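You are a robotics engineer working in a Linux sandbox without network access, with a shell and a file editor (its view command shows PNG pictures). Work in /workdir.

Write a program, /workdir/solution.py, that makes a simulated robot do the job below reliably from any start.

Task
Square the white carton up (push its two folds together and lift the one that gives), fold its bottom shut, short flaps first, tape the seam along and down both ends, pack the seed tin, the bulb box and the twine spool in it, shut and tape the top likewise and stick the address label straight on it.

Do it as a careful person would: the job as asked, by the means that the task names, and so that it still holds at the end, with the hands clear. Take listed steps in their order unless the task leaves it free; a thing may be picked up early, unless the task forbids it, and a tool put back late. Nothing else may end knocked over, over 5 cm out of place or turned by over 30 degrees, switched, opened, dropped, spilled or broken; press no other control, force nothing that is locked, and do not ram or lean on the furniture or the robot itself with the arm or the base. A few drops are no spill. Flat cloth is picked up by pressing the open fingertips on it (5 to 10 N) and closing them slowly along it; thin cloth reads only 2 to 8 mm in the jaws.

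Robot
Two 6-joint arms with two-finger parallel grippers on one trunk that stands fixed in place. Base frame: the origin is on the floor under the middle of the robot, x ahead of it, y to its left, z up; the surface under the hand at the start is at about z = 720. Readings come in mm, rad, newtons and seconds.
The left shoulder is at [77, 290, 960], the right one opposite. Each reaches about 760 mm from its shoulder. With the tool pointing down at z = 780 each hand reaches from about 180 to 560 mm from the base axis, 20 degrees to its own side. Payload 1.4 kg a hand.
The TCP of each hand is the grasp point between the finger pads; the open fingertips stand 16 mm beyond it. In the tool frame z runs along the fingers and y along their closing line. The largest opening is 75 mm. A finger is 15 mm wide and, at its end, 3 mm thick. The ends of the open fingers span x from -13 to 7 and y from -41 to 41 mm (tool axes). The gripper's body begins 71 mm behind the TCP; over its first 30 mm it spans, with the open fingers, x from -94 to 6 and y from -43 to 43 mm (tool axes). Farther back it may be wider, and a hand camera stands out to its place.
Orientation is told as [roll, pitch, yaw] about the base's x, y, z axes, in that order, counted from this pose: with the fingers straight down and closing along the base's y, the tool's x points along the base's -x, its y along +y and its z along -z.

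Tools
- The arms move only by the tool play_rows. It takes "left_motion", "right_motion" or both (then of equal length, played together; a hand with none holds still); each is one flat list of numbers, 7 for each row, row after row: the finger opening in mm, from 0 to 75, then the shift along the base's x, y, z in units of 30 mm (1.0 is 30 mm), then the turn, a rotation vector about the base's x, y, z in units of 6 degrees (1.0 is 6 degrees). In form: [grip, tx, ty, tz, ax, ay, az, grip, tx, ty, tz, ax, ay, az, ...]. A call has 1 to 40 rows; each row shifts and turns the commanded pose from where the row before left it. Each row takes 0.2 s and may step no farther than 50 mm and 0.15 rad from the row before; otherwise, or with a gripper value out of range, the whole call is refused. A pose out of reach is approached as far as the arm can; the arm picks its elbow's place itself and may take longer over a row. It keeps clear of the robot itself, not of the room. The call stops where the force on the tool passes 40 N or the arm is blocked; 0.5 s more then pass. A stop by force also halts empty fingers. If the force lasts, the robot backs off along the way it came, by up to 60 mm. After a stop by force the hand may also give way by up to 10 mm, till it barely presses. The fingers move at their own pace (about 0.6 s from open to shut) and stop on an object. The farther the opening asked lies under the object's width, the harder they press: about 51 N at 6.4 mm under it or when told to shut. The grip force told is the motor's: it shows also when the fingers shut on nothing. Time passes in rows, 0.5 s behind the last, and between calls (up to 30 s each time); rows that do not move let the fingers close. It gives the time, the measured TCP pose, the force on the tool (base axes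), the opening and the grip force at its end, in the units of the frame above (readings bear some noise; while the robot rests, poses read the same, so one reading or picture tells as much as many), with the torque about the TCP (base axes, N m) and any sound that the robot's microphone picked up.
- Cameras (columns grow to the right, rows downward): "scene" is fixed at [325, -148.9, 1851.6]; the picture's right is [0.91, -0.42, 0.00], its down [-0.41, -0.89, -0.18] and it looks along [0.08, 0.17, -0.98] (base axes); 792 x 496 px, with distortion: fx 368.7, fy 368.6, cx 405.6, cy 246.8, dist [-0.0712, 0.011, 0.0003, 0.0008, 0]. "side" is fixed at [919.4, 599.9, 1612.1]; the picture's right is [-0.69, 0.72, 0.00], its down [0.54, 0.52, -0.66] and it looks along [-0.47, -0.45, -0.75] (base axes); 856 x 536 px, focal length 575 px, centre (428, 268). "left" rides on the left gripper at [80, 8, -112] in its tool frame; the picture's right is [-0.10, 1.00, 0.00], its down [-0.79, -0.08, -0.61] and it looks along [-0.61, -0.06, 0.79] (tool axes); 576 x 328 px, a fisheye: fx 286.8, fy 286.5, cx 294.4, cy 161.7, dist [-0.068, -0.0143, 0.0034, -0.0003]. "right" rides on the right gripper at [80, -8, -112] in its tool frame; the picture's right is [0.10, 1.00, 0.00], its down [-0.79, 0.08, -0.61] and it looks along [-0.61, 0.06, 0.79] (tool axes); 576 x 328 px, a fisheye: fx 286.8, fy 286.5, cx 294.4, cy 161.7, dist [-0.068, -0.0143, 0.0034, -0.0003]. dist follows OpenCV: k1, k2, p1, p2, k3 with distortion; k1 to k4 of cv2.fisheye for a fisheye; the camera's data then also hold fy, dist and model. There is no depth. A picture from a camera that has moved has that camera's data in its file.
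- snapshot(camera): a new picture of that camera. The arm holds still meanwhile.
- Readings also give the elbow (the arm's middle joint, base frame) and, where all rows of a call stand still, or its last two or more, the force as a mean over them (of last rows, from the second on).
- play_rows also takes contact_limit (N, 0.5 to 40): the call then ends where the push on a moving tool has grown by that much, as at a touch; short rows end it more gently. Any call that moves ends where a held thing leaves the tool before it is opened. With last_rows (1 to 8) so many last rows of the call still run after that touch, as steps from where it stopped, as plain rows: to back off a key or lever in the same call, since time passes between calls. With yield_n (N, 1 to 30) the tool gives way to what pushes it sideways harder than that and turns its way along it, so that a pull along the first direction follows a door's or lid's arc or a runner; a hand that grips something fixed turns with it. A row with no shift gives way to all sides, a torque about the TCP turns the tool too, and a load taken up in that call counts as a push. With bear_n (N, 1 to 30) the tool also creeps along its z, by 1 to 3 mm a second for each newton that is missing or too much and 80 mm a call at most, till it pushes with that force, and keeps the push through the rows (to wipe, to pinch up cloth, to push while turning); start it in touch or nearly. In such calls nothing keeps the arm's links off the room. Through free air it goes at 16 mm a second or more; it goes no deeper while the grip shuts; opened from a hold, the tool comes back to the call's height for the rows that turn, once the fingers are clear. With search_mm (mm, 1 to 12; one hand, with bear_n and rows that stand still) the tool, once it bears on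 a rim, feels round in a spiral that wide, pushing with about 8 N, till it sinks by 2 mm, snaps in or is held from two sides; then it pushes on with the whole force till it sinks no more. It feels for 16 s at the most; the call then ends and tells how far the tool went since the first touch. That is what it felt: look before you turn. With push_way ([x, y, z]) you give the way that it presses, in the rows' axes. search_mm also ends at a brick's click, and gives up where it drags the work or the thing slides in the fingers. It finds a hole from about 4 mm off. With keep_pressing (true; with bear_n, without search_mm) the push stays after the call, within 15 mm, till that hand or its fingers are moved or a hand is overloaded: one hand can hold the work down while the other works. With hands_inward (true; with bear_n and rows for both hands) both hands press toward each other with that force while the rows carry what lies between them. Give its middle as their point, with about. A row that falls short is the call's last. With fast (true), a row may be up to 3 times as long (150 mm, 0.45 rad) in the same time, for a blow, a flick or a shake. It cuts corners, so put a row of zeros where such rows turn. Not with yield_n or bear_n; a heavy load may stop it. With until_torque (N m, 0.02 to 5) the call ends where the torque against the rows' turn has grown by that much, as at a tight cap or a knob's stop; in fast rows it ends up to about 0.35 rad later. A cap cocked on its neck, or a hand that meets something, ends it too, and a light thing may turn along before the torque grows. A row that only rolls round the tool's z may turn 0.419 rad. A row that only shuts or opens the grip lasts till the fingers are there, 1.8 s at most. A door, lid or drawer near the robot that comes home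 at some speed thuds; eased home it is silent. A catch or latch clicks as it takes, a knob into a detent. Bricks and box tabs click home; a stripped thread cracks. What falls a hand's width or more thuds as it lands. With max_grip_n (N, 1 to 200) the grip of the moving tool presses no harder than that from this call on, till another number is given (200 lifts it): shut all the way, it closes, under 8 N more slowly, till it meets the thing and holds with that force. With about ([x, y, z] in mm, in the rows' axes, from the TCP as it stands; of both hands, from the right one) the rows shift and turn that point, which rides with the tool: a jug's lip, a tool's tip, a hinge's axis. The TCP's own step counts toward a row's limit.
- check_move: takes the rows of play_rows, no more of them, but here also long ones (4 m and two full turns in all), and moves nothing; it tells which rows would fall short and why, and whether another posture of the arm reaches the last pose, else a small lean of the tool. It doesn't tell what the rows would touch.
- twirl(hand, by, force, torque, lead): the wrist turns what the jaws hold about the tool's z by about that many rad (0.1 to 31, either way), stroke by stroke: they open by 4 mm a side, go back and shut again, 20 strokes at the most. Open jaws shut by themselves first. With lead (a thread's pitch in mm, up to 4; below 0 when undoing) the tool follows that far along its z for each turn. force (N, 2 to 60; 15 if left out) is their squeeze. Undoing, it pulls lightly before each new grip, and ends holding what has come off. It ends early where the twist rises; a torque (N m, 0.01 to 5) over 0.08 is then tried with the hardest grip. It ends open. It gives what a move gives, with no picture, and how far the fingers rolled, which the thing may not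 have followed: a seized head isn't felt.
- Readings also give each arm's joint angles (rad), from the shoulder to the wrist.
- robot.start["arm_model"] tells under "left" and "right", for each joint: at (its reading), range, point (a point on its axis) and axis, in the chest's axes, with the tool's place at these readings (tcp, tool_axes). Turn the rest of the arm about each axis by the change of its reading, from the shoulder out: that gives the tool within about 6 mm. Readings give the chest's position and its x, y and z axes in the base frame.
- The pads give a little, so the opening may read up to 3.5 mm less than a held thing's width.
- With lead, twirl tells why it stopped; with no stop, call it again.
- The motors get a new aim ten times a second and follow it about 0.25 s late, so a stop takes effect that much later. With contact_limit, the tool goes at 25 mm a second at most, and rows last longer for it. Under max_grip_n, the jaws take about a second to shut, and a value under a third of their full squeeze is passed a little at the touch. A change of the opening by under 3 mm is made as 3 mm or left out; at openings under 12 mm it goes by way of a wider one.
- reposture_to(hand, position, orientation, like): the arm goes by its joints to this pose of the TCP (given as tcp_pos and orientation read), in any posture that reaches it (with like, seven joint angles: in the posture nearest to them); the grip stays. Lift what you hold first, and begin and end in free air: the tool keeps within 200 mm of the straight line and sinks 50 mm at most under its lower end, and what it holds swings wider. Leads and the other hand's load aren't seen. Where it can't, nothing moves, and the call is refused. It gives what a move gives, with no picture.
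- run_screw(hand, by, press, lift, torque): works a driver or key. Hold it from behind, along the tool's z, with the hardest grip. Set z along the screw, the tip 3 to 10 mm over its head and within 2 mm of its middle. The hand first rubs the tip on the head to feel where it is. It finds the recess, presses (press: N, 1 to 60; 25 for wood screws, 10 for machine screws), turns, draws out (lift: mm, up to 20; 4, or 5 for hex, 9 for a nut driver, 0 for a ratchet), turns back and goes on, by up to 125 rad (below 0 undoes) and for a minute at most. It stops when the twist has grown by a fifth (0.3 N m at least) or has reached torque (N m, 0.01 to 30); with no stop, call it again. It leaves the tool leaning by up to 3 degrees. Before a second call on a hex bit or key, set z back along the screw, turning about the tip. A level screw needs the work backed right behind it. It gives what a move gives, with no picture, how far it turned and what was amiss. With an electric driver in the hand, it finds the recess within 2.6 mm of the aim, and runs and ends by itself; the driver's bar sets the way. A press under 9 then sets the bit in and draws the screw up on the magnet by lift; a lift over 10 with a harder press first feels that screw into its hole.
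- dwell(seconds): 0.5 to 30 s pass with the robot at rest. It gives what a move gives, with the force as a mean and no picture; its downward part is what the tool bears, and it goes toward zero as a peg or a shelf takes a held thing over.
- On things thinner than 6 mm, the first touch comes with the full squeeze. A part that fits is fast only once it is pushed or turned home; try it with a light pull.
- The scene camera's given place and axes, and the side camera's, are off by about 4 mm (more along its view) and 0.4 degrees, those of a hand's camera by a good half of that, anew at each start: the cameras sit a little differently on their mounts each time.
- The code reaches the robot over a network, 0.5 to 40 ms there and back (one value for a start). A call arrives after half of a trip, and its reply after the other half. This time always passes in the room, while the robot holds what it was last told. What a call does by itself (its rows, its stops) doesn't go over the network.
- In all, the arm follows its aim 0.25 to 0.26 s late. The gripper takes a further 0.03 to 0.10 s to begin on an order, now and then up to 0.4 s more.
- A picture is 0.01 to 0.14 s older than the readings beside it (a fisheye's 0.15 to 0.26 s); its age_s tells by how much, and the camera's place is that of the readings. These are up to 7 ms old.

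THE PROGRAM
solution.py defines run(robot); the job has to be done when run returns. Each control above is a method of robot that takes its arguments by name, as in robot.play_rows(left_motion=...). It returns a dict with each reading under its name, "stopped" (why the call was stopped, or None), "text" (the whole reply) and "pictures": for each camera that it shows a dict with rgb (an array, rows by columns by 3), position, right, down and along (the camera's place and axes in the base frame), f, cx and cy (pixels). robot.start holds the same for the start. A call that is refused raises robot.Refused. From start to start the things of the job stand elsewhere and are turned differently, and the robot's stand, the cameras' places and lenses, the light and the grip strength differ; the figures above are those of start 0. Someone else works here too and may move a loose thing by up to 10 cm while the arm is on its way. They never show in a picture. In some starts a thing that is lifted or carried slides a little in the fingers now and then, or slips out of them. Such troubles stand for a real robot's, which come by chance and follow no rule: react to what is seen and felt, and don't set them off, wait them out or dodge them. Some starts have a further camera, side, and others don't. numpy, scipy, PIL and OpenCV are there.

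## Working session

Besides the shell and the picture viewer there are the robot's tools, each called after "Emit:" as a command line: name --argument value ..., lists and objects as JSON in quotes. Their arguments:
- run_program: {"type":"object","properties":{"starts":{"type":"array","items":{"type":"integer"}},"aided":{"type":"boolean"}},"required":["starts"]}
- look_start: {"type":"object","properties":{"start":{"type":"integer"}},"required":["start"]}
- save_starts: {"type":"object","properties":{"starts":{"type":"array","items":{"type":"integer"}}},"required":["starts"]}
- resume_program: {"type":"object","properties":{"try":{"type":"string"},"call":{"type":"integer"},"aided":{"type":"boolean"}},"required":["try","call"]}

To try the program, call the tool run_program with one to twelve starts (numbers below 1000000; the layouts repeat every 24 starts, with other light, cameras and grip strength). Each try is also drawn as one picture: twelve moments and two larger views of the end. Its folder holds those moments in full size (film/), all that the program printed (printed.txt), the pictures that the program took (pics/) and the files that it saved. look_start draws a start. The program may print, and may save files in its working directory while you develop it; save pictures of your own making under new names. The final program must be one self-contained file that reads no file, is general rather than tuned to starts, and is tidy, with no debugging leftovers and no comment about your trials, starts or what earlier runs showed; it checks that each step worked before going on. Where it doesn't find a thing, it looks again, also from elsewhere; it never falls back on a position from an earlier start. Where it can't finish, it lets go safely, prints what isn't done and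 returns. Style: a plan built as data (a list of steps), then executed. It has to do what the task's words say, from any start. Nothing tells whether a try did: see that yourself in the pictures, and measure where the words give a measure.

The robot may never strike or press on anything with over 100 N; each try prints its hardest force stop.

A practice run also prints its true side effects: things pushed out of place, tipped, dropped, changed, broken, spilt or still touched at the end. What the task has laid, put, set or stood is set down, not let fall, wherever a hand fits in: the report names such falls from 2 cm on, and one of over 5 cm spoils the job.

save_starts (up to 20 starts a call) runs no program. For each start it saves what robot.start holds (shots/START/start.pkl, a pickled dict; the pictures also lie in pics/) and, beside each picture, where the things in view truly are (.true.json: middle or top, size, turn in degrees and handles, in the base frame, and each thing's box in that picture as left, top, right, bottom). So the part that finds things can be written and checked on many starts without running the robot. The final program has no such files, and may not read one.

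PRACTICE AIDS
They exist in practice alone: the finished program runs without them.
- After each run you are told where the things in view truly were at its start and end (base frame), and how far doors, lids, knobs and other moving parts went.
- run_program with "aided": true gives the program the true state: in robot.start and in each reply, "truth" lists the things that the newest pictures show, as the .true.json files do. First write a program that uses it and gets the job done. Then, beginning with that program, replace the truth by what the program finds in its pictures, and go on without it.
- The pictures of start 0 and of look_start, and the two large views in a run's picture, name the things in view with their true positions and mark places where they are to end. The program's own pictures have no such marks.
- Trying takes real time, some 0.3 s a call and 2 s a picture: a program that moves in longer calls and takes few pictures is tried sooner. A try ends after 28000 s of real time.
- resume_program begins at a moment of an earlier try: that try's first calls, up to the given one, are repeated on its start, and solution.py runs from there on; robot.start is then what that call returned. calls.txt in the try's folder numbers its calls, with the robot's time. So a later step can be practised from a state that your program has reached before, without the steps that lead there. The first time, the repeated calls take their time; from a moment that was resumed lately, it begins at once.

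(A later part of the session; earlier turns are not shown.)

```bash
cd /workdir && sed -n 1,420p dev/src/55_steps.py
```

```text
# ---------------------------------------------------------------- the steps

# Where the carton stands for folding and taping, for turning over and for packing: there both arms reach best.
FOLDING, FLIPPING, PACKING = on_table(485, 20, 44), on_table(465, 0, 90), on_table(440, -25, 40)
ELBOW_ROOM = block(np.eye(4), (300, 660), (-235, 250), (TABLE, TABLE + 60))
FLOOR = 6 - HEIGHT / 2


def pinch(carton, index, angle, along, heading, lean, up=40.0, out=0.0):
    """The fingers astride a flap."""
    return carton.flap(index, angle) @ tool((0, along, up), heading, lean) @ shift(z=-out)


def short_pinch(carton, arm, lean, out=0.0):
    """The fingers astride the short flap on the arm's own side; drawn back, they point away from the shoulder."""
    hand = pinch(carton, 1 - arm.side, 0, 8 * arm.side, -90 * arm.side, lean, 50, out)
    tilt = out / 2.4 * hand[:2, 1] @ unit(arm.base[:2] - hand[:2, 3])
    return hand @ shift(z=FINGERTIP) @ rx(tilt) @ shift(z=-FINGERTIP)


def flap_push(carton, index, angle, up, along):
    """A point on a creased flap's outer face, and the push that holds the flap at that angle."""
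    flap = carton.flap(index, angle)
    moment = (250, 320)[index % 2] * np.clip((angle - carton.flaps[index]) / 29, 0, 1)
    return carry(flap, [3, along, up]), -flap[:3, 0] * moment / up


def pin(flat, y, z):
    return flat @ tool((-65, y, z), 80, 40, -80)


def hook(flat, angle):
    """The open hand over the carton, with one finger slanting in under the fold that is lifted to an angle."""
    fold = (28 + 150 * cos(angle), -26, 150 * sin(angle) - angle / 10)
    return flat @ tool(fold, 180, np.interp(angle, [0, 7, 18, 90, 140], [17, 32, 42, 46, 60]), -90) @ shift(y=35)


def spindle(carton, arm, up, roll, apart=0.0):
    """The shut fingertips on the end wall on the arm's own side, with the carton raised and rolled between them."""
    pivot = shift(z=up) @ carton.wall(1 - arm.side) @ shift(1.5 + apart, -4 * arm.side, -25)
    askew = bearing(pivot[:, 0]) - bearing(carton.pose[:2, 3] - (60, 0)) - 90 * arm.side
    return pivot @ rz(-askew / 2) @ rx(-45 * arm.side) @ tool((0, 0, 0), 180, 71 - apart / 2, arm.side * (165 - roll))


def holding(carton, turn=48, tilt=75):
    """The shut fingertips on the top, well beside the seam."""
    return carton.seam @ tool((-55, -60, 1), turn, tilt)


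def top_grasp(name, turn, tilt, lean=0.0, along=0.0):
    """The hand across the top of a thing, in the thing's frame."""
    return rz(turn) @ shift(along, 0, SIZES[name][2] - 17) @ rx(lean) @ tool((0, 0, 0), 0, tilt)


def gun_grasp(along, tilt, turn):
    """The hand across the gun's handle, from the gun's place on the table."""
    return GUN_REST @ shift(along, HANDLE) @ rz(turn) @ ry(180 - tilt)


CARRYING, TAPING = gun_grasp(-206, 15, 0), gun_grasp(-186, -5, 180)
# The hand is nearly as long as the carton; its tilt and the place of its grip bring a box to the far end.
BOX_GRIPS = [(turn, tilt, 0, along) for tilt, along in ((8, -26), (12, -18), (4, -34)) for turn in (0, 180)]
SPOOL_GRIPS = [(turn, -16) for turn in range(0, 360, 15)]
HOLDS = ((48, 75), (48, 65), (40, 70), (48, 55), (32, 70), (40, 55), (24, 65))
DOWN = (0, -5.5)    # the roller's push that makes the tape stick
ROLLING = ((50, 0), (55, 30), (50, 60), (40, 90), (28, 135), (10, 184), (-27, 184))


def stuffing(name):
    """Balls that fill a thing's lower half."""
    if name == GUN:
        return moved(GUN_REST, GUN_SHAPE)
    x, y = np.array(SIZES[name][:2]) / (2.6 if name == SPOOL else 2) - 8
    return np.c_[cuboid((-x, x), (-y, y), [10]), np.full(9, 10)]


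class Job(Bench):
    """The steps of the job. Each looks first, may be begun anew, and raises Failed unless it has worked."""

    def __init__(self, robot):
        super().__init__(robot)
        self.homes = {}     # where each thing was first taken from
        self.gun_park = self.flat_goal = self.folding = self.flipping = self.packing = None
        self.weight = 1.7   # the carton's, in N
        self.failures = 0   # of the step at hand
        self.hub = None     # how the gun's hub showed when the fingers shut on it
        self.rise = 0.0     # how much higher than reckoned the gun's roller meets the carton

    def recover(self):
        """Back out of any touch, put back what is still held, and draw the arms in."""
        for arm in self.arms:
            if arm.taken is None or arm.width < 10:
                arm.unload()
            if not arm.parked:
                here = arm.pose
                with suppress(Failed):
                    self.move({arm: Order(here, None if arm.taken or arm.width < 0.5 else min(75, arm.width + 20)), "rows": 3})
                    self.move({arm: shift(z=70) @ here if arm.taken else shift(z=15) @ here @ shift(z=-55)}, speed=60)
        for arm in self.arms:
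            if arm.taken:
                self.set_down(arm, *arm.taken)
        self.park()

    # ---- loose things

    def close_on(self, arm, name, grasp, width, force):
        """Come down on a thing from just above it and grip it."""
        pose = self.things[name] @ grasp
        self.move({arm: pose @ shift(z=-58), "speed": 100}, {arm: pose @ shift(z=-30)}, speed=50)
        self.settle(arm, within=2)
        self.move({arm: pose}, speed=30)
        if arm.lag @ pose[:3, 2] > 9:
            raise Failed(f"a finger came down on the {name}")
        self.shut(force, arm)
        if abs(arm.width + 1 - width) > 5:
            raise Failed(f"the {name} is not in the fingers")

    def lift(self, arm, name, grasp):
        pose = self.things.pop(name)
        self.homes.setdefault(name, pose)
        arm.taken = name, pose, grasp
        arm.held = moved(inverse(grasp), stuffing(name))
        arm.load = WEIGHTS[name], carry(inverse(grasp), (-125, 42, 29) if name == GUN else (0, 0, 18))
        ways = [[shift(*aside, up) @ pose @ grasp for up in (25, 65)]
                for aside in ((0, 0), (-22, 0), (0, 22 * arm.side))]
        way = max(ways, key=lambda way: min(12, arm.ease(way, arm.width, self.around())))
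        self.move(*({arm: hand} for hand in way), speed=70)

    def pick(self, arm, name, grips):
        """Take a small thing, after a close look at it; tell by which of the grips."""
        for _ in range(4):
            pose = self.things[name]
            grip = arm.choose(grips, lambda g: [shift(z=z) @ pose @ top_grasp(name, *g) for z in (0, 65)], 75,
                              self.obstacles(name), 7)
            grasp = top_grasp(name, *grip)
            self.go({arm: Order(pose @ grasp @ shift(22, 0, -105), 75)})
            seen = find_thing(self.glance(arm)[0], name)
            if seen is None:
                self.park(arm)
                self.see(name)
                continue
            turn = wrap(difference(pose, seen)[5], 180) * (name != SPOOL)
            self.things[name] = on_table(*seen[:2, 3], bearing(pose[:, 0]) + turn)
            if norm((seen - pose)[:2, 3]) < 18 and abs(turn) < 8:
                self.close_on(arm, name, grasp, SIZES[name][1], 12)
                self.lift(arm, name, grasp)
                return grip
        raise Failed(f"the {name} could not be taken")

    def set_down(self, arm, name, pose, grasp):
        hand = pose @ grasp
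        self.go({arm: shift(z=65) @ hand}, 150)
        self.move({arm: shift(z=14) @ hand}, speed=80)
        arm.unload()
        self.move({arm: shift(z=-2) @ hand}, speed=25)
        if norm(arm.lag) > 15:      # it rests on something: stop pressing before letting go
            hand = arm.pose
            self.move({arm: hand})
        self.move({arm: Order(grip=min(75, arm.width + 28)), "rows": 4}, {arm: shift(z=65) @ hand})
        self.things[name] = pose

    def shift_thing(self, arm, name, keep_free):
        """Move a small thing to a free place within easy reach."""
        old = self.things[name]
        grips = [grip[::-1] for grip in product((0, 8, -8, 18, -18), (0, 15, 30, 45), range(0, 360, 45 if name == SPOOL else 180))]
        grasp = top_grasp(name, *self.pick(arm, name, grips))
        places = [on_table(x, arm.side * y, yaw) for x in range(400, 500, 20) for y in range(280, 541, 20)
                  for yaw in (90, -90, 45, -135, 135, -45, 0, 180)]
        places.sort(key=lambda place: norm((place - old)[:2, 3]))
        place = arm.choose(places, lambda p: [p @ grasp], 75, self.around() + keep_free, 22)
        self.set_down(arm, name, place, grasp)
        self.park(arm)
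        self.see(name)

    def make_room(self, name):
        """Move a thing that lies in the way of the work, or too far off to be taken with the hand upright."""
        pose = self.see(name)
        ease = max(self.right.ease([shift(z=z) @ pose @ top_grasp(name, *grip) for z in (0, 65)], 75,
                                   self.around(name, TIN)) for grip in BOX_GRIPS)
        if gap(moved(pose, stuffing(name)), [ELBOW_ROOM]) < 0 or ease < 6:
            feeder = block(self.things[FEEDER], (-130, 90), (-95, 95), (0, 75))
            self.shift_thing(self.right, name, [ELBOW_ROOM, self.flat_block(self.flat), feeder])

    @staticmethod
    def flat_block(flat, swing=0):
        return block(flat, (-182 - swing, 182), (-128, 128), (0, 60))

    # ---- the tape gun

    def grip_gun(self, grasp):
        self.go({self.left: Order(self.see(GUN) @ grasp @ shift(z=-85), 60)})
        self.close_on(self.left, GUN, grasp, 22, 200)

    def see_hub(self):
        return hub_outline(self.glance(self.left)[0], self.left.pose @ inverse(TAPING))

    def check_gun(self):
        if np.median(abs(self.see_hub() - self.hub)) > 3.6:
            raise Failed("the tape gun has slid in the fingers")

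    def clear_of_feeder(self, place, height, hands):
        """The place, swung round the robot until the carton and the right hand have room beside the feeder."""
        feeder = self.around(GUN, SPOOL, TIN, BULBS)

        def room(pose):
            corners = np.c_[carry(pose, cuboid((-LENGTH / 2, LENGTH / 2), (-WIDTH / 2, WIDTH / 2), [70])), np.full(9, 20)]
            return min(12, gap(corners, feeder), self.right.ease(hands(Carton(pose @ shift(z=height))), 0, feeder))
        return max((shift(60) @ rz(angle) @ shift(-60) @ place for angle in range(0, 19, 2)), key=room)

    def choose_places(self):
        """Where to work on the carton, and where to lay the gun so that the hand can take it either way round."""
        right = self.right
        self.flat_goal = right.choose([on_table(530, y, -90 - (y - 20) / 4) for y in range(40, 111, 10)],
                                      lambda flat: [hook(flat @ shift(22, 10), angle) for angle in (0, 7, 139)], 70,
                                      self.around(GUN, SPOOL))
        self.folding = self.clear_of_feeder(FOLDING, HEIGHT / 2, lambda carton: [holding(carton)])
        self.packing = self.clear_of_feeder(PACKING, HEIGHT / 2, lambda carton: [short_pinch(carton, right, 20)])
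        self.flipping = self.clear_of_feeder(FLIPPING, HEIGHT / 2 + FLAP,
                                             lambda carton: [spindle(carton, right, *stage) for stage in ROLLING])
        keep_free = [self.flat_block(self.flat), self.flat_block(self.flat_goal, 55),
                     block(self.flipping, (0, 255), (-100, 80), (0, 60))]
        places = [on_table(x, y, yaw) @ shift(195, -HANDLE) for y in range(420, 581, 20)
                  for x in range(380, 541, 20) for yaw in (-60, -45, -75, -30)]
        picture = self.scene()
        places = [p for p in places if carry(p, [-125, 42, 0])[1] < 540
                  and self.left.ease([p @ shift(z=z) @ g for z in (0, 65) for g in (CARRYING, TAPING)], 60, FIXED) > 8]
        places.sort(key=lambda p: not picture.shows(carry(p, outline(GUN))))
        for without in ((GUN,), (GUN, SPOOL)):
            rooms = [gap(moved(p, stuffing(GUN)), keep_free + self.around(*without)) for p in places]
            self.gun_park = places[np.argmax(np.minimum(rooms, 45))]
            if max(rooms) > 25:
                break
        if SPOOL in without:
            self.shift_thing(self.left, SPOOL, keep_free + [block(self.gun_park, (-310, 20), (-25, 120), (0, 60))])

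    def park_gun(self):
        self.grip_gun(CARRYING)
        self.lift(self.left, GUN, CARRYING)
        self.set_down(self.left, GUN, self.gun_park, CARRYING)
        self.park()

    def return_gun(self):
        self.grip_gun(CARRYING)
        self.lift(self.left, GUN, CARRYING)
        blocks = self.around() + (self.carton.panels() if self.carton else [])
        home = self.left.choose([shift(y=y) @ self.homes[GUN] for y in (0, 15, 30)],
                                lambda p: [p @ CARRYING], 50, blocks, 10)
        self.set_down(self.left, GUN, home, CARRYING)
        self.park()
        if not close(self.homes[GUN] @ shift(-141, 50), self.see(GUN) @ shift(-141, 50), 42, 20):
            raise Failed("the tape gun is not back in its place")

    # ---- opening the carton

    def slide(self, start, end, spots, height, inward, tilt, force):
        """Slide what lies at one pose to another, with the shut fingertips pressed on two spots of it."""
        def hands(part, up=0.0, press=0.0, drag=0.0):
            here, ahead = between(start, end, part), between(start, end, part + 0.01)
            return {arm: Order(tool(carry(here, spot) + (height + up) * Z, -arm.side * inward, tilt), 0,
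                               press * (drag * unit(carry(ahead, spot) - carry(here, spot)) - Z))
                    for arm, spot in zip(self.arms, spots)}
        self.go(hands(0, 70))
        self.move(hands(0, 15), {**hands(0, -2), "speed": 25}, {**hands(0, 0, force), "rows": 3})
        beyond = 1 + 6 / norm(carry(end, spots) - carry(start, spots), axis=1).max()
        self.move(*(hands(part, 0, force, 0.35) for part in np.linspace(0.01, beyond, 5)), speed=40)
        self.move(hands(1), hands(1, 60))
        self.park()

    def place_flat(self):
        rim = np.c_[FLAT_POINTS[~FLAT_LINES], np.zeros((~FLAT_LINES).sum())]
        for stroke in range(7):
            flat = self.see_flat()
            if close(flat, self.flat_goal, 12 + 2 * stroke, 4 + stroke / 2):
                return flat
            turn = np.clip(difference(flat, self.flat_goal)[5], -55, 55)

            def room(*poses):
                return min(gap(moved(between(a, b, part), rim), self.around())
                           for a, b in zip(poses, poses[1:]) for part in np.linspace(0.1, 1, 10))
            yaw, goal = bearing(flat[:, 0]), self.flat_goal[:2, 3]
            ends = [on_table(x, y, yaw + part * turn) for part in (1, 0.3) for x, y in
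                    [goal, *product((500, 470, 440), goal[1] + np.array([0, 30, -30, 60]))]]
            end = max(ends, key=lambda pose: min(12, room(flat, pose, self.flat_goal)))
            spots = [carry(rz(-yaw - difference(flat, end)[5] / 2), [0, 95 * arm.side, 0]) for arm in self.arms]
            self.slide(flat, end, spots, 8, 28, 25, 4 + stroke / 2)
        raise Failed("the flat carton would not slide to its place")

    def pin_down(self, flat):
        """Slip the left fingertips onto the narrow rim by which the lower layer sticks out, and press it down."""
        left = self.left
        table = self.touch(left, pin(flat, -140, 0), 10)
        self.move({left: pin(flat, -140, 0)})
        hover = table + 8
        for _ in range(5):
            self.move({left: pin(flat, -160, hover + 6)}, {left: pin(flat, -154, hover)}, {left: pin(flat, -131, hover)}, speed=30)
            self.settle(left)
            self.move({left: pin(flat, -118, hover)}, speed=12)
            too_low = left.tip[2] < TABLE + table + 4.3
            self.move({left: Order(pin(flat, -117, table + 3), push=-10 * Z), "rows": 4})
            if not too_low and -0.7 < left.tip[2] - TABLE - table < 5.5:
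                return
            hover += 1 if left.tip[2] < TABLE + table + 5.5 else -1
            self.move({left: pin(flat, -121, hover + 8)}, speed=30)
        raise Failed("the fingers missed the rim of the lower layer")

    def square_up(self):
        """Hold the lower layer down, push the fold that gives toward the other and lift it to well past square."""
        left, right = self.arms
        flat, start = self.see_lying()
        if start > 68:
            return
        if not start and not close(flat, self.flat_goal, 30, 9):
            flat = self.place_flat()
        inward = -flat[:3, 0]
        right.point = np.array([0, -35, FINGERTIP])

        def behind(back, up):
            return shift(*-back * inward + up * Z) @ hook(flat, start)

        def lifted(angle, force):
            return {right: Order(hook(flat, angle), push=force * inward), "speed": np.clip(angle, 25, 70)}
        self.go({left: Order(pin(flat, -145, 60), 0), right: Order(behind(14, 80), 70)})
        self.pin_down(flat)
        self.move({right: behind(14, 8)}, {right: Order(behind(12, 1), push=-2 * Z), "rows": 4}, speed=70)
        self.move({left: Order(pin(flat, -117, 4), push=-17 * Z - 2 * inward),
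                   right: Order(behind(-2, 1), push=6 * inward - Z), "rows": 6})
        self.move(*(lifted(angle, force) for angle, force in zip((7, 18, 32, 50, 72, 95, 117, 139), (6, 6, 4, 3, 2, 2, 2, 2))
                    if angle > start))
        self.move(*(lifted(angle, 0) for angle in (123, 107, 91, 75)))
        self.move({right: shift(z=70) @ hook(flat, 72)}, {left: pin(flat, -135, 15), "speed": 60}, {left: pin(flat, -160, 70)})
        right.unload()
        self.carton = lying_carton(flat, 79)
        self.park()
        if self.see_lying()[1] < 68:
            raise Failed("the carton did not open")

    def grip_short_flaps(self, carton, leans):
        self.go({arm: Order(short_pinch(carton, arm, leans[arm], 48), 40) for arm in self.arms})
        self.move({arm: short_pinch(carton, arm, leans[arm]) for arm in self.arms}, speed=60)
        self.shut(25, *self.arms)
        self.check_flaps(*self.arms)
        for arm in self.arms:
            arm.load = (self.weight / 2, Z * 100)

    @staticmethod
    def check_flaps(*arms):
        if any(not 0.8 < arm.width < 9 for arm in arms):
            raise Failed("a flap is not in the fingers")

    def bring(self, poses, leans, speed=55.0):
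        self.move(*({arm: short_pinch(Carton(pose), arm, leans[arm]) for arm in self.arms} for pose in poses), speed=speed)
        self.carton = self.carton._replace(pose=poses[-1])

    def release_short_flaps(self, pose, leans):
        for arm in self.arms:
            arm.unload()
        self.bring([pose], leans, 30)
        self.move({**{arm: Order(grip=50) for arm in self.arms}, "rows": 3},
                  {arm: short_pinch(Carton(pose), arm, leans[arm], 48) for arm in self.arms})
        self.park()

    def stand_up(self):
        """Tip the lying carton onto its top flaps, by its short bottom flaps."""
        lying = self.see_carton()
        if lying.pose[2, 2] > 0.5:
            return
        foot = lying.wall(LEFT)[:3, 3]
        start, end = on_table(*foot[:2], bearing(lying.pose[:, 0])), on_table(465, 10, 90)

        def tipped(angle, up=6):
            return between(start, end, angle / 90) @ shift(z=76 * cos(angle) + 127 * sin(angle) + up) @ rx(angle - 90)
        leans = dict.fromkeys(self.arms, -30)
        self.grip_short_flaps(lying, leans)
        self.outcomes = [lying, Carton(tipped(90, -1), 87)]
        self.bring([tipped(angle) for angle in (0, 15, 30, 48)] + [tipped(48, 0)], leans)
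        for arm in self.arms:
            leans[arm] = 20
            self.move({arm: Order(grip=25), "rows": 3}, {arm: short_pinch(Carton(tipped(48, 0)), arm, 20)}, speed=100)
            self.shut(25, arm)
        self.bring([tipped(angle) for angle in (60, 75, 90)], leans)
        self.release_short_flaps(tipped(90, -1), leans)
        if self.see_carton().pose[2, 2] < 0.5:
            raise Failed("the carton fell back on its side")

    def turn(self, place):
        """Take the standing carton to a place by its short flaps."""
        for stroke in range(6):
            carton = self.see_carton()
            goal = shift(z=carton.pose[2, 3] - TABLE) @ place
            if close(carton.pose, goal, 16 + stroke, 4 + stroke / 2):
                return
            for part in (1, 0.6, 0.35):
                way = [shift(z=6) @ between(carton.pose, goal, part * step) for step in np.linspace(0, 1, 6)]

                def path(arm, lean):
                    return [short_pinch(Carton(pose), arm, lean, out) for pose in way for out in (0, 48)]
                leans = {arm: arm.choose((20, 32, 8, 44, -5, 55, -18, -30), lambda lean: path(arm, lean), 40, FIXED + self.around())
                         for arm in self.arms}
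                if min(arm.ease(path(arm, leans[arm]), 40, FIXED) for arm in self.arms) > 5:
                    break
            self.grip_short_flaps(carton, leans)
            self.outcomes = [carton, carton._replace(pose=shift(z=-6) @ way[-1])]
            self.bring(way, leans)
            self.release_short_flaps(shift(z=-6) @ way[-1], leans)
        raise Failed("the carton would not come to its place")

    # ---- folding

    def roll_flap(self, arm, index, grips, peak, rest, out, midway=()):
        """Crease a flap by turning it between the finger pads, which loads the carton with no push."""
        carton, start = self.carton, self.carton.flaps[index]

        def hand(grip, angle, out=0.0):
            return pinch(carton, index, angle, *grip, out)
        grip = arm.choose(grips, lambda g: [hand(g, start, out), hand(g, start), hand(g, peak / 2), hand(g, peak),
                                            hand(g, rest, out)], 24, FIXED + self.around(), 9)
        self.go({arm: Order(hand(grip, start, out), 40)})
        self.move({arm: hand(grip, start)}, speed=60)
        self.shut(40, arm)
        self.check_flaps(arm)
```

```bash
cd /workdir && sed -n 420,820p dev/src/55_steps.py
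```

```text
        self.check_flaps(arm)
        legs = [{arm: Order(hand(grip, angle), push=-2 * Z), "speed": 65} for angle in np.linspace(start, peak, 7)[1:]]
        self.move(*legs[:4])
        if norm(arm.lag) > 17:
            self.move(*legs[2::-1], {arm: hand(grip, start)}, {arm: Order(grip=40), "rows": 3}, {arm: hand(grip, start, out)})
            raise Failed("a flap jams")
        self.move(*midway, *legs[4:])
        self.move({arm: hand(grip, (peak + rest) / 2)}, {arm: hand(grip, rest)}, {arm: Order(grip=22), "rows": 3},
                  {arm: hand(grip, rest, out)}, speed=85)
        self.carton = carton.folded({index: rest})

    def crease_short_flaps(self):
        self.turn(self.folding)
        for index, heading in ((RIGHT, 90), (LEFT, -90)):     # a long flap that leans inward is in the way
            if self.carton.flaps[index] > (-1.5 if self.failures else 1.5):
                self.roll_flap(self.right, index, [(0, heading, lean, 45) for lean in (25, 35, 15, 45)], -16, -3, 55)
                self.park()
                self.see_carton()
        for index, along, heading, leans in ((FAR, -10, -90, (35, 45, 25)), (NEAR, 0, 90, (25, 35, 15))):
            if self.carton.flaps[index] < 12:
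                self.roll_flap(self.left, index, [(along, heading, lean, 40) for lean in leans], 47, 22, 55)
        self.park()
        if min(self.see_carton().flaps[:4:2]) < 10:
            raise Failed("a short flap took no crease")

    def press_flaps(self, fingers, peak, rest):
        """Press creased flaps far down, so that they spring back less; the hands' pushes on the carton cancel.

        For each arm, fingers has its flap, the place along it, the hand's heading and roll, and its least tilt.
        Without a flap of its own, the left hand braces the left wall.
        """
        carton, flaps = self.see_carton(), {arm: finger[0] for arm, finger in fingers.items()}
        start, extra = min(carton.flaps[index] for index in flaps.values()), dict.fromkeys(fingers, 0.0)
        if start > rest - 8:
            return

        def hands(angle, up=0.0, share=1.0):
            orders = {}
            for arm, (index, along, turn, roll, least) in fingers.items():
                point, push = flap_push(carton, index, angle, np.interp(angle, (55, 85), (60, 51)), along)
                hand = tool(point + up * Z, bearing(carton.pose[:, 0]) + turn, np.clip(105 - angle, least, 53), roll)
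                orders[arm] = Order(hand, 0, share * (push + extra[arm] * unit(push)))
            brace = carton.wall(LEFT) @ tool((3 + up / 1.5, -5, 38 + up), 180, 60)
            return {self.left: Order(brace, 0, orders[self.right].push * [-1, -1, 0]), **orders}
        self.go(hands(start - 14, 45))
        self.move(hands(start - 14), {**hands(start + 2), "speed": 40})
        for angle in np.arange(peak, start + 6, -12)[::-1]:
            for _ in range(3):
                self.move(hands(angle), speed=40)
                behind = {arm: -arm.lag @ carton.flap(index, angle)[:3, 0] for arm, index in flaps.items()}
                extra = {arm: np.clip(extra[arm] + 0.12 * behind[arm], -2.5, 3) for arm in flaps}
                if max(behind.values()) < 6:
                    break
        self.move(*(hands(angle, share=0) for angle in (rest + 25, rest + 5, rest - 15)), hands(rest - 15, 50, 0))
        self.carton = carton.folded(dict.fromkeys(flaps.values(), rest))
        self.park()
        if min(np.take(self.see_carton().flaps, list(flaps.values()))) < rest - 12:
            raise Failed("the flaps spring up too far")

    def press_short_flaps(self):
        self.press_flaps({self.left: (FAR, 0, 250, 15, 30), self.right: (NEAR, 0, 0, 0, 28)}, 108, 55)

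    def tuck_short_flaps(self):
        """Hold both short flaps down with the open left hand, and lay the right long flap over them."""
        left, right = self.arms
        carton = self.see_carton()
        heading, (far_rest, _, near_rest) = bearing(carton.pose[:, 0]), carton.flaps[:3]
        if min(far_rest, near_rest) > 68 and carton.flaps[RIGHT] > 17:
            return

        def near(angle, up=0.0):
            point, push = flap_push(carton, NEAR, angle, 45, -5)
            return Order(tool(point + up * Z, heading + 5, 55), 0, 0.8 * push)

        def far(angle, reach=56, up=0.0):
            point, push = flap_push(carton, FAR, angle, reach, 5)
            return Order(tool(point + up * Z, heading - 90, 32) @ shift(y=-39), 75, 0.8 * push)
        left.point = np.array([0, 39, FINGERTIP])
        self.go({left: far(far_rest - 10, up=35), right: near(near_rest - 10, 35)})
        self.move({right: near(near_rest - 10)}, {right: near(72)}, {right: near(87)}, speed=50)
        self.move({left: far(far_rest - 8)}, {left: far(68, 61)}, {left: far(79, 66)}, speed=40)
        self.settle(left, within=3)
        self.move({left: far(93, 67)}, speed=25)
        left.unload()
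        self.move({right: near(70).to}, {right: shift(*-110 * carton.pose[:3, 0]) @ near(70, 30).to})
        self.glimpse({FAR: 86, NEAR: 86})
        if min(self.carton.flaps[:4:2]) < 70 or abs((inverse(carton.pose) @ self.carton.pose)[0, 3]) > 14:
            raise Failed("a short flap slipped past the fingers")
        self.carton = carton.folded({FAR: 88, NEAR: 88})
        self.roll_flap(right, RIGHT, [(-76, 90, lean, 42) for lean in (70, 64, 58)], 66, 31, 70,
                       [{left: shift(z=up) @ left.goal @ shift(z=-60)} for up in (0, 50)])
        self.park()
        flaps = self.see_carton().flaps
        if min(flaps[FAR], flaps[NEAR]) < 65 or flaps[RIGHT] < 18:
            raise Failed("the short flaps did not stay down")

    def fold_long_flaps(self):
        """Press the right long flap down, crease the left one, and press both flat, so that they stay as a low roof."""
        finger = {self.right: (RIGHT, 5, 0, 0, 53)}
        if self.carton.flaps[LEFT] < 22:
            self.press_flaps(finger, 93, 46)
            self.roll_flap(self.right, LEFT, [(72, -90, lean, 48) for lean in (70, 62, 54, 46)], 70, 36, 90)
            self.park()
            if self.see_carton().flaps[LEFT] < 22:
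                raise Failed("the left long flap took no crease")
        self.press_flaps({self.left: (LEFT, -20, -90, 0, 50), **finger}, 93, 46)

    # ---- taping

    def roller(self, along, up, pitch, push=(0, 0), speed=40.0):
        """A leg that takes the gun's roller to a place in the plane of the seam, its handle ahead and raised."""
        seam = self.carton.seam
        gun = seam @ shift(along, 3, up + self.rise - 11) @ ry(-pitch) @ rz(180) @ rx(90) @ inverse(GUN_REST)
        return {self.left: Order(gun @ TAPING, push=push[0] * seam[:3, 0] + push[1] * Z), "rows": 2, "speed": speed}

    def roll_on(self, *legs):
        """Play legs that end with the roller on the carton's top, and note its height there."""
        self.move(*legs)
        self.rise = np.clip(self.rise - self.left.lag[2], -6, 14)

    def run_out(self):
        """Roll the tape on to the far end and down it, and cut it off. The roller goes round the edge out of touch."""
        at, back, self.heard = self.roller, (-5, 0), ""
        self.roll_on(at(57, 12, 45, DOWN), at(102, 12, 25, DOWN))
        if "rip" not in self.heard:
            raise Failed("no tape comes off the gun")
        for up in (-8, -15):
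            self.move(at(102, 15, 25), at(123, 15, 20))
            self.move(at(123, up, 20))
            self.move(at(117, up, 20, back, 20))
            if self.left.lag[2] > -11:
                break
        else:
            raise Failed("the roller does not get round the edge")
        self.move(at(117, -55, 20, back))
        self.move(*(at(117, -52, pitch, (-4, 0)) for pitch in (35, 48, 60)))
        self.move(at(157, -45, 60), at(157, 80, 55, speed=100))

    def first_strip(self):
        """Squeeze the roof flat between the right hand's fingers, and tape its far half down."""
        seam, at = self.carton.seam, self.roller

        def astride(angle, force, up=0.0):
            hand = seam @ tool((-80, 0, 60 * cos(angle) + 2 + up), 0, 55)
            return {self.right: Order(hand, min(75, 154 - 120 * sin(angle)), -force * Z)}
        self.go(astride(30, 0, 50))
        self.move(astride(30, 0, 15))
        self.move(*map(astride, range(40, 91, 10), (1, 3, 6, 9, 12, 15)), speed=30)
        if self.right.tip[2] > seam[2, 3] + 12:
            raise Failed("the long flaps do not shut")
        self.glimpse(dict.fromkeys(range(4), SHUT))
        self.go({self.left: at(17, 60, 45)[self.left]}, 150)
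        self.move(at(17, 22, 45))
        self.check_gun()
        self.roll_on(at(17, 12, 45, DOWN, 15))
        self.run_out()
        self.move({self.right: shift(z=45) @ self.right.goal})

    def whole_strip(self):
        """Hold the carton down beside the seam, and tape from the near end over the seam to the far end."""
        at, on = self.roller, (5, 0)
        track = block(self.carton.seam, (-180, 180), (-25, 25), (-60, 240))
        hold = self.right.choose([holding(self.carton, *way) for way in HOLDS], lambda pose: [pose, shift(z=50) @ pose], 0,
                                 [track, *self.around()])
        self.go({self.right: Order(shift(z=35) @ hold, 0)})
        self.touch(self.right, hold, 19)
        self.glimpse({})
        self.go({self.left: at(-137, 70, 70)[self.left]}, 150)
        self.check_gun()
        self.move(at(-132, -45, 75, speed=100), at(-117, -45, 75, on, 15), at(-117, -6, 75, on))
        if self.left.lag @ self.carton.seam[:3, 0] < -13:
            raise Failed("the carton slides away from the roller")
        self.move(at(-117, min(self.left.lag[2], 14) - 4, 75, on))
        self.move(at(-121, 0, 75), at(-121, 18, 70))
        self.move(at(-88, 18, 50))
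        self.roll_on(at(-88, 12, 50, DOWN, 15))
        self.move(at(-47, 12, 45, DOWN))
        self.run_out()
        self.move({self.right: shift(z=50) @ hold})

    def seam_taped(self, start, share):
        picture = self.glimpse({})
        return taped(picture, self.carton.seam, range(start, 98, 3)) > share

    def ends_taped(self):
        """Look at both end walls with the hand cameras."""
        walls = dict(zip(self.arms, map(self.carton.wall, (FAR, NEAR))))
        views = {arm: [arm.view(carry(wall, [0, 0, 25]), bearing(-wall[:, 0]) + arm.side * aside, tilt, 0, distance)
                       for aside in (30, 45, 58, 70) for tilt in (25, 35, 15) for distance in (260, 310)]
                 for arm, wall in walls.items()}
        self.go({arm: Order(arm.choose(views[arm], lambda view: [view], 75, self.obstacles(), 20), 75) for arm in self.arms})
        shares = [taped(picture, wall @ ry(90), range(-40, -16, 2))
                  for picture, wall in zip(self.glance(*self.arms), walls.values())]
        self.park()
        return min(shares) > 0.9

    def tape(self):
        if self.carton.flaps[LEFT] == SHUT and not self.seam_taped(45, 0.5):
            self.carton = self.carton.folded({LEFT: 46, RIGHT: 46})
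        if self.carton.flaps[LEFT] == SHUT:
            self.slide_carton(self.folding, 1.7)
        self.grip_gun(TAPING)
        self.hub = self.see_hub()
        if abs(np.median(self.hub) - 38) > 10:
            raise Failed("the fingers are not in their place on the tape gun")
        self.lift(self.left, GUN, TAPING)
        self.check_gun()
        self.left.point = (inverse(TAPING) @ GUN_REST)[:3, 3]
        if self.see_carton().flaps[LEFT] != SHUT:
            self.first_strip()
        self.whole_strip()
        self.left.point = Z * FINGERTIP
        self.set_down(self.left, GUN, self.gun_park, TAPING)
        self.park()
        if not (self.seam_taped(-96, 0.95) and self.ends_taped()):
            raise Failed("the tape has gaps")

    # ---- turning over and packing

    def slide_carton(self, place, slack=1.0):
        """Slide the carton, whose upper end is shut, to a place."""
        for _ in range(4):
            seam = self.see_carton().seam
            goal = shift(z=seam[2, 3] - TABLE) @ place
            if close(seam, goal, 20 * slack, 6 * slack):
                return self.carton
            self.outcomes = [self.carton, self.carton._replace(pose=shift(z=-HEIGHT / 2) @ goal)]
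            self.slide(seam, goal, [(85, 40, 0), (-85, -40, 0)], 1, 40, 32, 2.35 * self.weight)
        raise Failed("the carton would not slide to its place")

    def line_up(self):
        return self.slide_carton(self.flipping)

    def turn_over(self):
        """Lift the carton between two fingertips on its ends, and roll it upright with them."""
        if self.see_carton().flaps[LEFT] != SHUT:
            return
        carton = self.line_up()

        def hands(up, roll, force=0.0, apart=0.0):
            return {arm: Order(spindle(carton, arm, up, roll, apart), 0, -force * carton.wall(1 - arm.side)[:3, 0])
                    for arm in self.arms}
        self.go(hands(60, 0, apart=55))
        self.move(hands(0, 0, apart=20), {**hands(0, 0), "speed": 30}, {**hands(0, 0, 7), "rows": 4})
        for arm in self.arms:
            arm.load = (self.weight / 2, arm.point)
        self.move(*(hands(up, roll, 7) for up, roll in ROLLING[:-1]), {**hands(*ROLLING[-1], 7), "speed": 40}, speed=65)
        for arm in self.arms:
            arm.unload()
        self.move({**hands(-27, 184), "rows": 3}, hands(10, 175, apart=45))
        self.carton = Carton(shift(z=2 - FLAP) @ carton.pose, 90, (0,) * 4 + (90,) * 4)
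        self.park()
        if taped(self.scene(), carton.seam, range(-60, 60, 3)) > 0.5:
            self.carton = carton
            raise Failed("the carton did not turn")
        self.see_carton()

    def inside(self, name):
        """Whether a thing shows on the floor of the open carton."""
        picture = self.glimpse({})
        points = grid(self.carton.pose @ shift(z=FLOOR + SIZES[name][2]), range(-100, 101, 4), range(-70, 71, 4)).reshape(-1, 3)
        points = points[in_sight(points, picture.pose[:3, 3], self.carton.panels())]
        mask = ndimage.binary_opening(TINTS[name](*balanced(picture)), np.ones((3, 3)))
        return 16 * read_at(mask, picture.project(points), 0).sum() > 650

    def lower_into(self, arm, grasp, along, across, lean):
        """Take a thing in through the middle of the opening and set it down at one side, with the hand leaning."""
        def hand(up, share=1.0, swing=0.0):
            place = shift(along * (0.6 + 0.4 * share), across * share, FLOOR + up + 28 * abs(sin(lean)))
            pose = self.carton.pose @ place @ rx(lean * share) @ grasp
            return {arm: nudged(pose, np.r_[0, 0, 0, swing * unit(np.cross(pose[:3, 3] - arm.base, Z))])}
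        way = [hand(205, 0, 20), hand(110, 0.5, 7), hand(55)]
        self.go(way[0], 170)
        self.move(*way[1:], hand(12), speed=60)
        if arm.lag[2] < -15:
            self.move(*way[::-1], speed=60)
            raise Failed("the hand is stuck in the carton")
        arm.unload()
        self.move(hand(-2), speed=25)
        self.move({arm: Order(grip=arm.width + 13), "rows": 4})
        self.move(*way[::-1], speed=90)
        self.park(arm)

    def pack(self, name, along, across, lean):
        """Pack a box lengthwise with the right hand, or the spool with the left."""
        self.turn(self.packing)
        if not self.inside(name):
            self.see(name)
            arm, grips = (self.left, SPOOL_GRIPS) if name == SPOOL else (self.right, BOX_GRIPS)
            grip = self.pick(arm, name, grips)
            self.lower_into(arm, top_grasp(name, 0, *grip[1:]), along, across, lean)
            if not self.inside(name):
                raise Failed(f"the {name} does not show in the carton")
        self.weight += WEIGHTS[name]

    # ---- the label

    def stick_label(self):
        """Peel the label off by its free end, lay it on the top, and dab it down with the other hand."""
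        left, right = self.arms
        goal = self.see_carton().seam @ shift(0, -26, 1.5)
        label = self.see(LABEL) @ shift(z=SIZES[LABEL][2])
        pattern = face_view(self.scene(), label, 104, 66)

        def hand(frame, grip, up=0.0):
            pitch, heading, roll = grip
            return frame @ shift(-46, 0, up) @ ry(pitch) @ tool((0, 0, 0), heading, 90, roll)

        def dab(along, up, force=0.0):
            return {left: Order(goal @ tool((along, 10, up), -105, 28), 0, -force * Z), "speed": 20 if force else 100}
        grip = right.choose(product((20, 28, 36, 44), (0, 20, -20, 40, -40), (-90, 90)),
                            lambda g: [hand(label @ shift(-35), g), hand(label, g), hand(label, g, 90),
                                       hand(goal, g, 70), hand(goal @ shift(-40), g, 14)],
                            24, self.obstacles(LABEL, FEEDER), 10)
        self.go({right: Order(hand(label @ shift(-45), grip, 50), 24)})
        self.move({right: hand(label @ shift(-35), grip)})
        self.settle(right, within=2)
        self.move({right: hand(label, grip)}, speed=30)
        self.shut(20, right)
        self.move({right: hand(label, grip, 50), "speed": 30}, {right: hand(label, grip, 110)}, speed=60)
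        del self.things[LABEL]
        self.go({right: hand(goal @ shift(10), grip, 100)}, 120)
        if find_print(self.scene(), label, pattern) is not None:
            raise Failed("the label stayed on the feeder")
        self.move({right: hand(goal @ shift(11), grip, 55)}, speed=60)
        self.move({right: hand(goal @ shift(4), grip, 25)}, {right: hand(goal, grip, 4)}, speed=30)
        self.go({left: dab(38, 60)[left]})
        self.move(dab(38, 15), dab(38, 0, 4))
        self.move(dab(38, 20), dab(-3, 15), dab(-3, 0, 7))
        self.move({right: Order(hand(goal, grip, 7), 8), "rows": 3}, {right: hand(goal @ shift(-40), grip, 7)}, speed=20)
        self.move({right: hand(goal @ shift(-60), grip, 50)})
        self.park(right)
        self.move(dab(-3, 20), dab(-40, 15), dab(-40, 0, 5))
        self.move(dab(-40, 60))
        self.park()
        turn = find_print(self.scene(), self.see_carton().seam, pattern)
        if turn is None or abs(turn) > 8:
            raise Failed("the label does not lie straight on the carton")


def closing(end):
    return [(f"crease the short {end} flaps", Job.crease_short_flaps),
            (f"fold the short {end} flaps", Job.press_short_flaps),
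            (f"tuck the short {end} flaps in", Job.tuck_short_flaps),
            (f"fold the long {end} flaps", Job.fold_long_flaps),
            (f"tape the {end}", Job.tape)]


PLAN = [
    ("calibrate the arms", Job.calibrate_arms),
    ("find the things", Job.survey),
    ("make room beside the bulb box", Job.make_room, BULBS),
    ("make room beside the seed tin", Job.make_room, TIN),
    ("choose the working places", Job.choose_places),
    ("lay the tape gun ready", Job.park_gun),
    ("slide the flat carton to its place", Job.place_flat),
    ("square the carton up", Job.square_up),
    ("stand it bottom up", Job.stand_up),
    *closing("bottom"),
    ("line the carton up", Job.line_up),
    ("turn it over", Job.turn_over),
    ("pack the seed tin", Job.pack, TIN, 44, 41, 16),
    ("pack the bulb box", Job.pack, BULBS, 44, -41, -16),
    ("pack the twine spool", Job.pack, SPOOL, -46, -21, -11),
    *closing("top"),
    ("put the tape gun back", Job.return_gun),
    ("stick the label on", Job.stick_label),
]


def attempt(job, what, step, *arguments, tries=6):
    """Do a step; after a failure, let go and begin it anew. Tell whether it has worked."""
    for job.failures in range(tries):
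        try:
            step(job, *arguments)
            return True
        except (Failed, job.robot.Refused) as trouble:
            print(f"Trying to {what}: {trouble}.")
            with suppress(Failed, job.robot.Refused):
                job.recover()
    return False


def run(robot):
    job = Job(robot)
    for index, step in enumerate(PLAN):
        if not attempt(job, *step):
            print("Not done:", "; ".join(what for what, *_ in PLAN[index:]))
            return
    print("The carton is packed, taped and labelled.")
```

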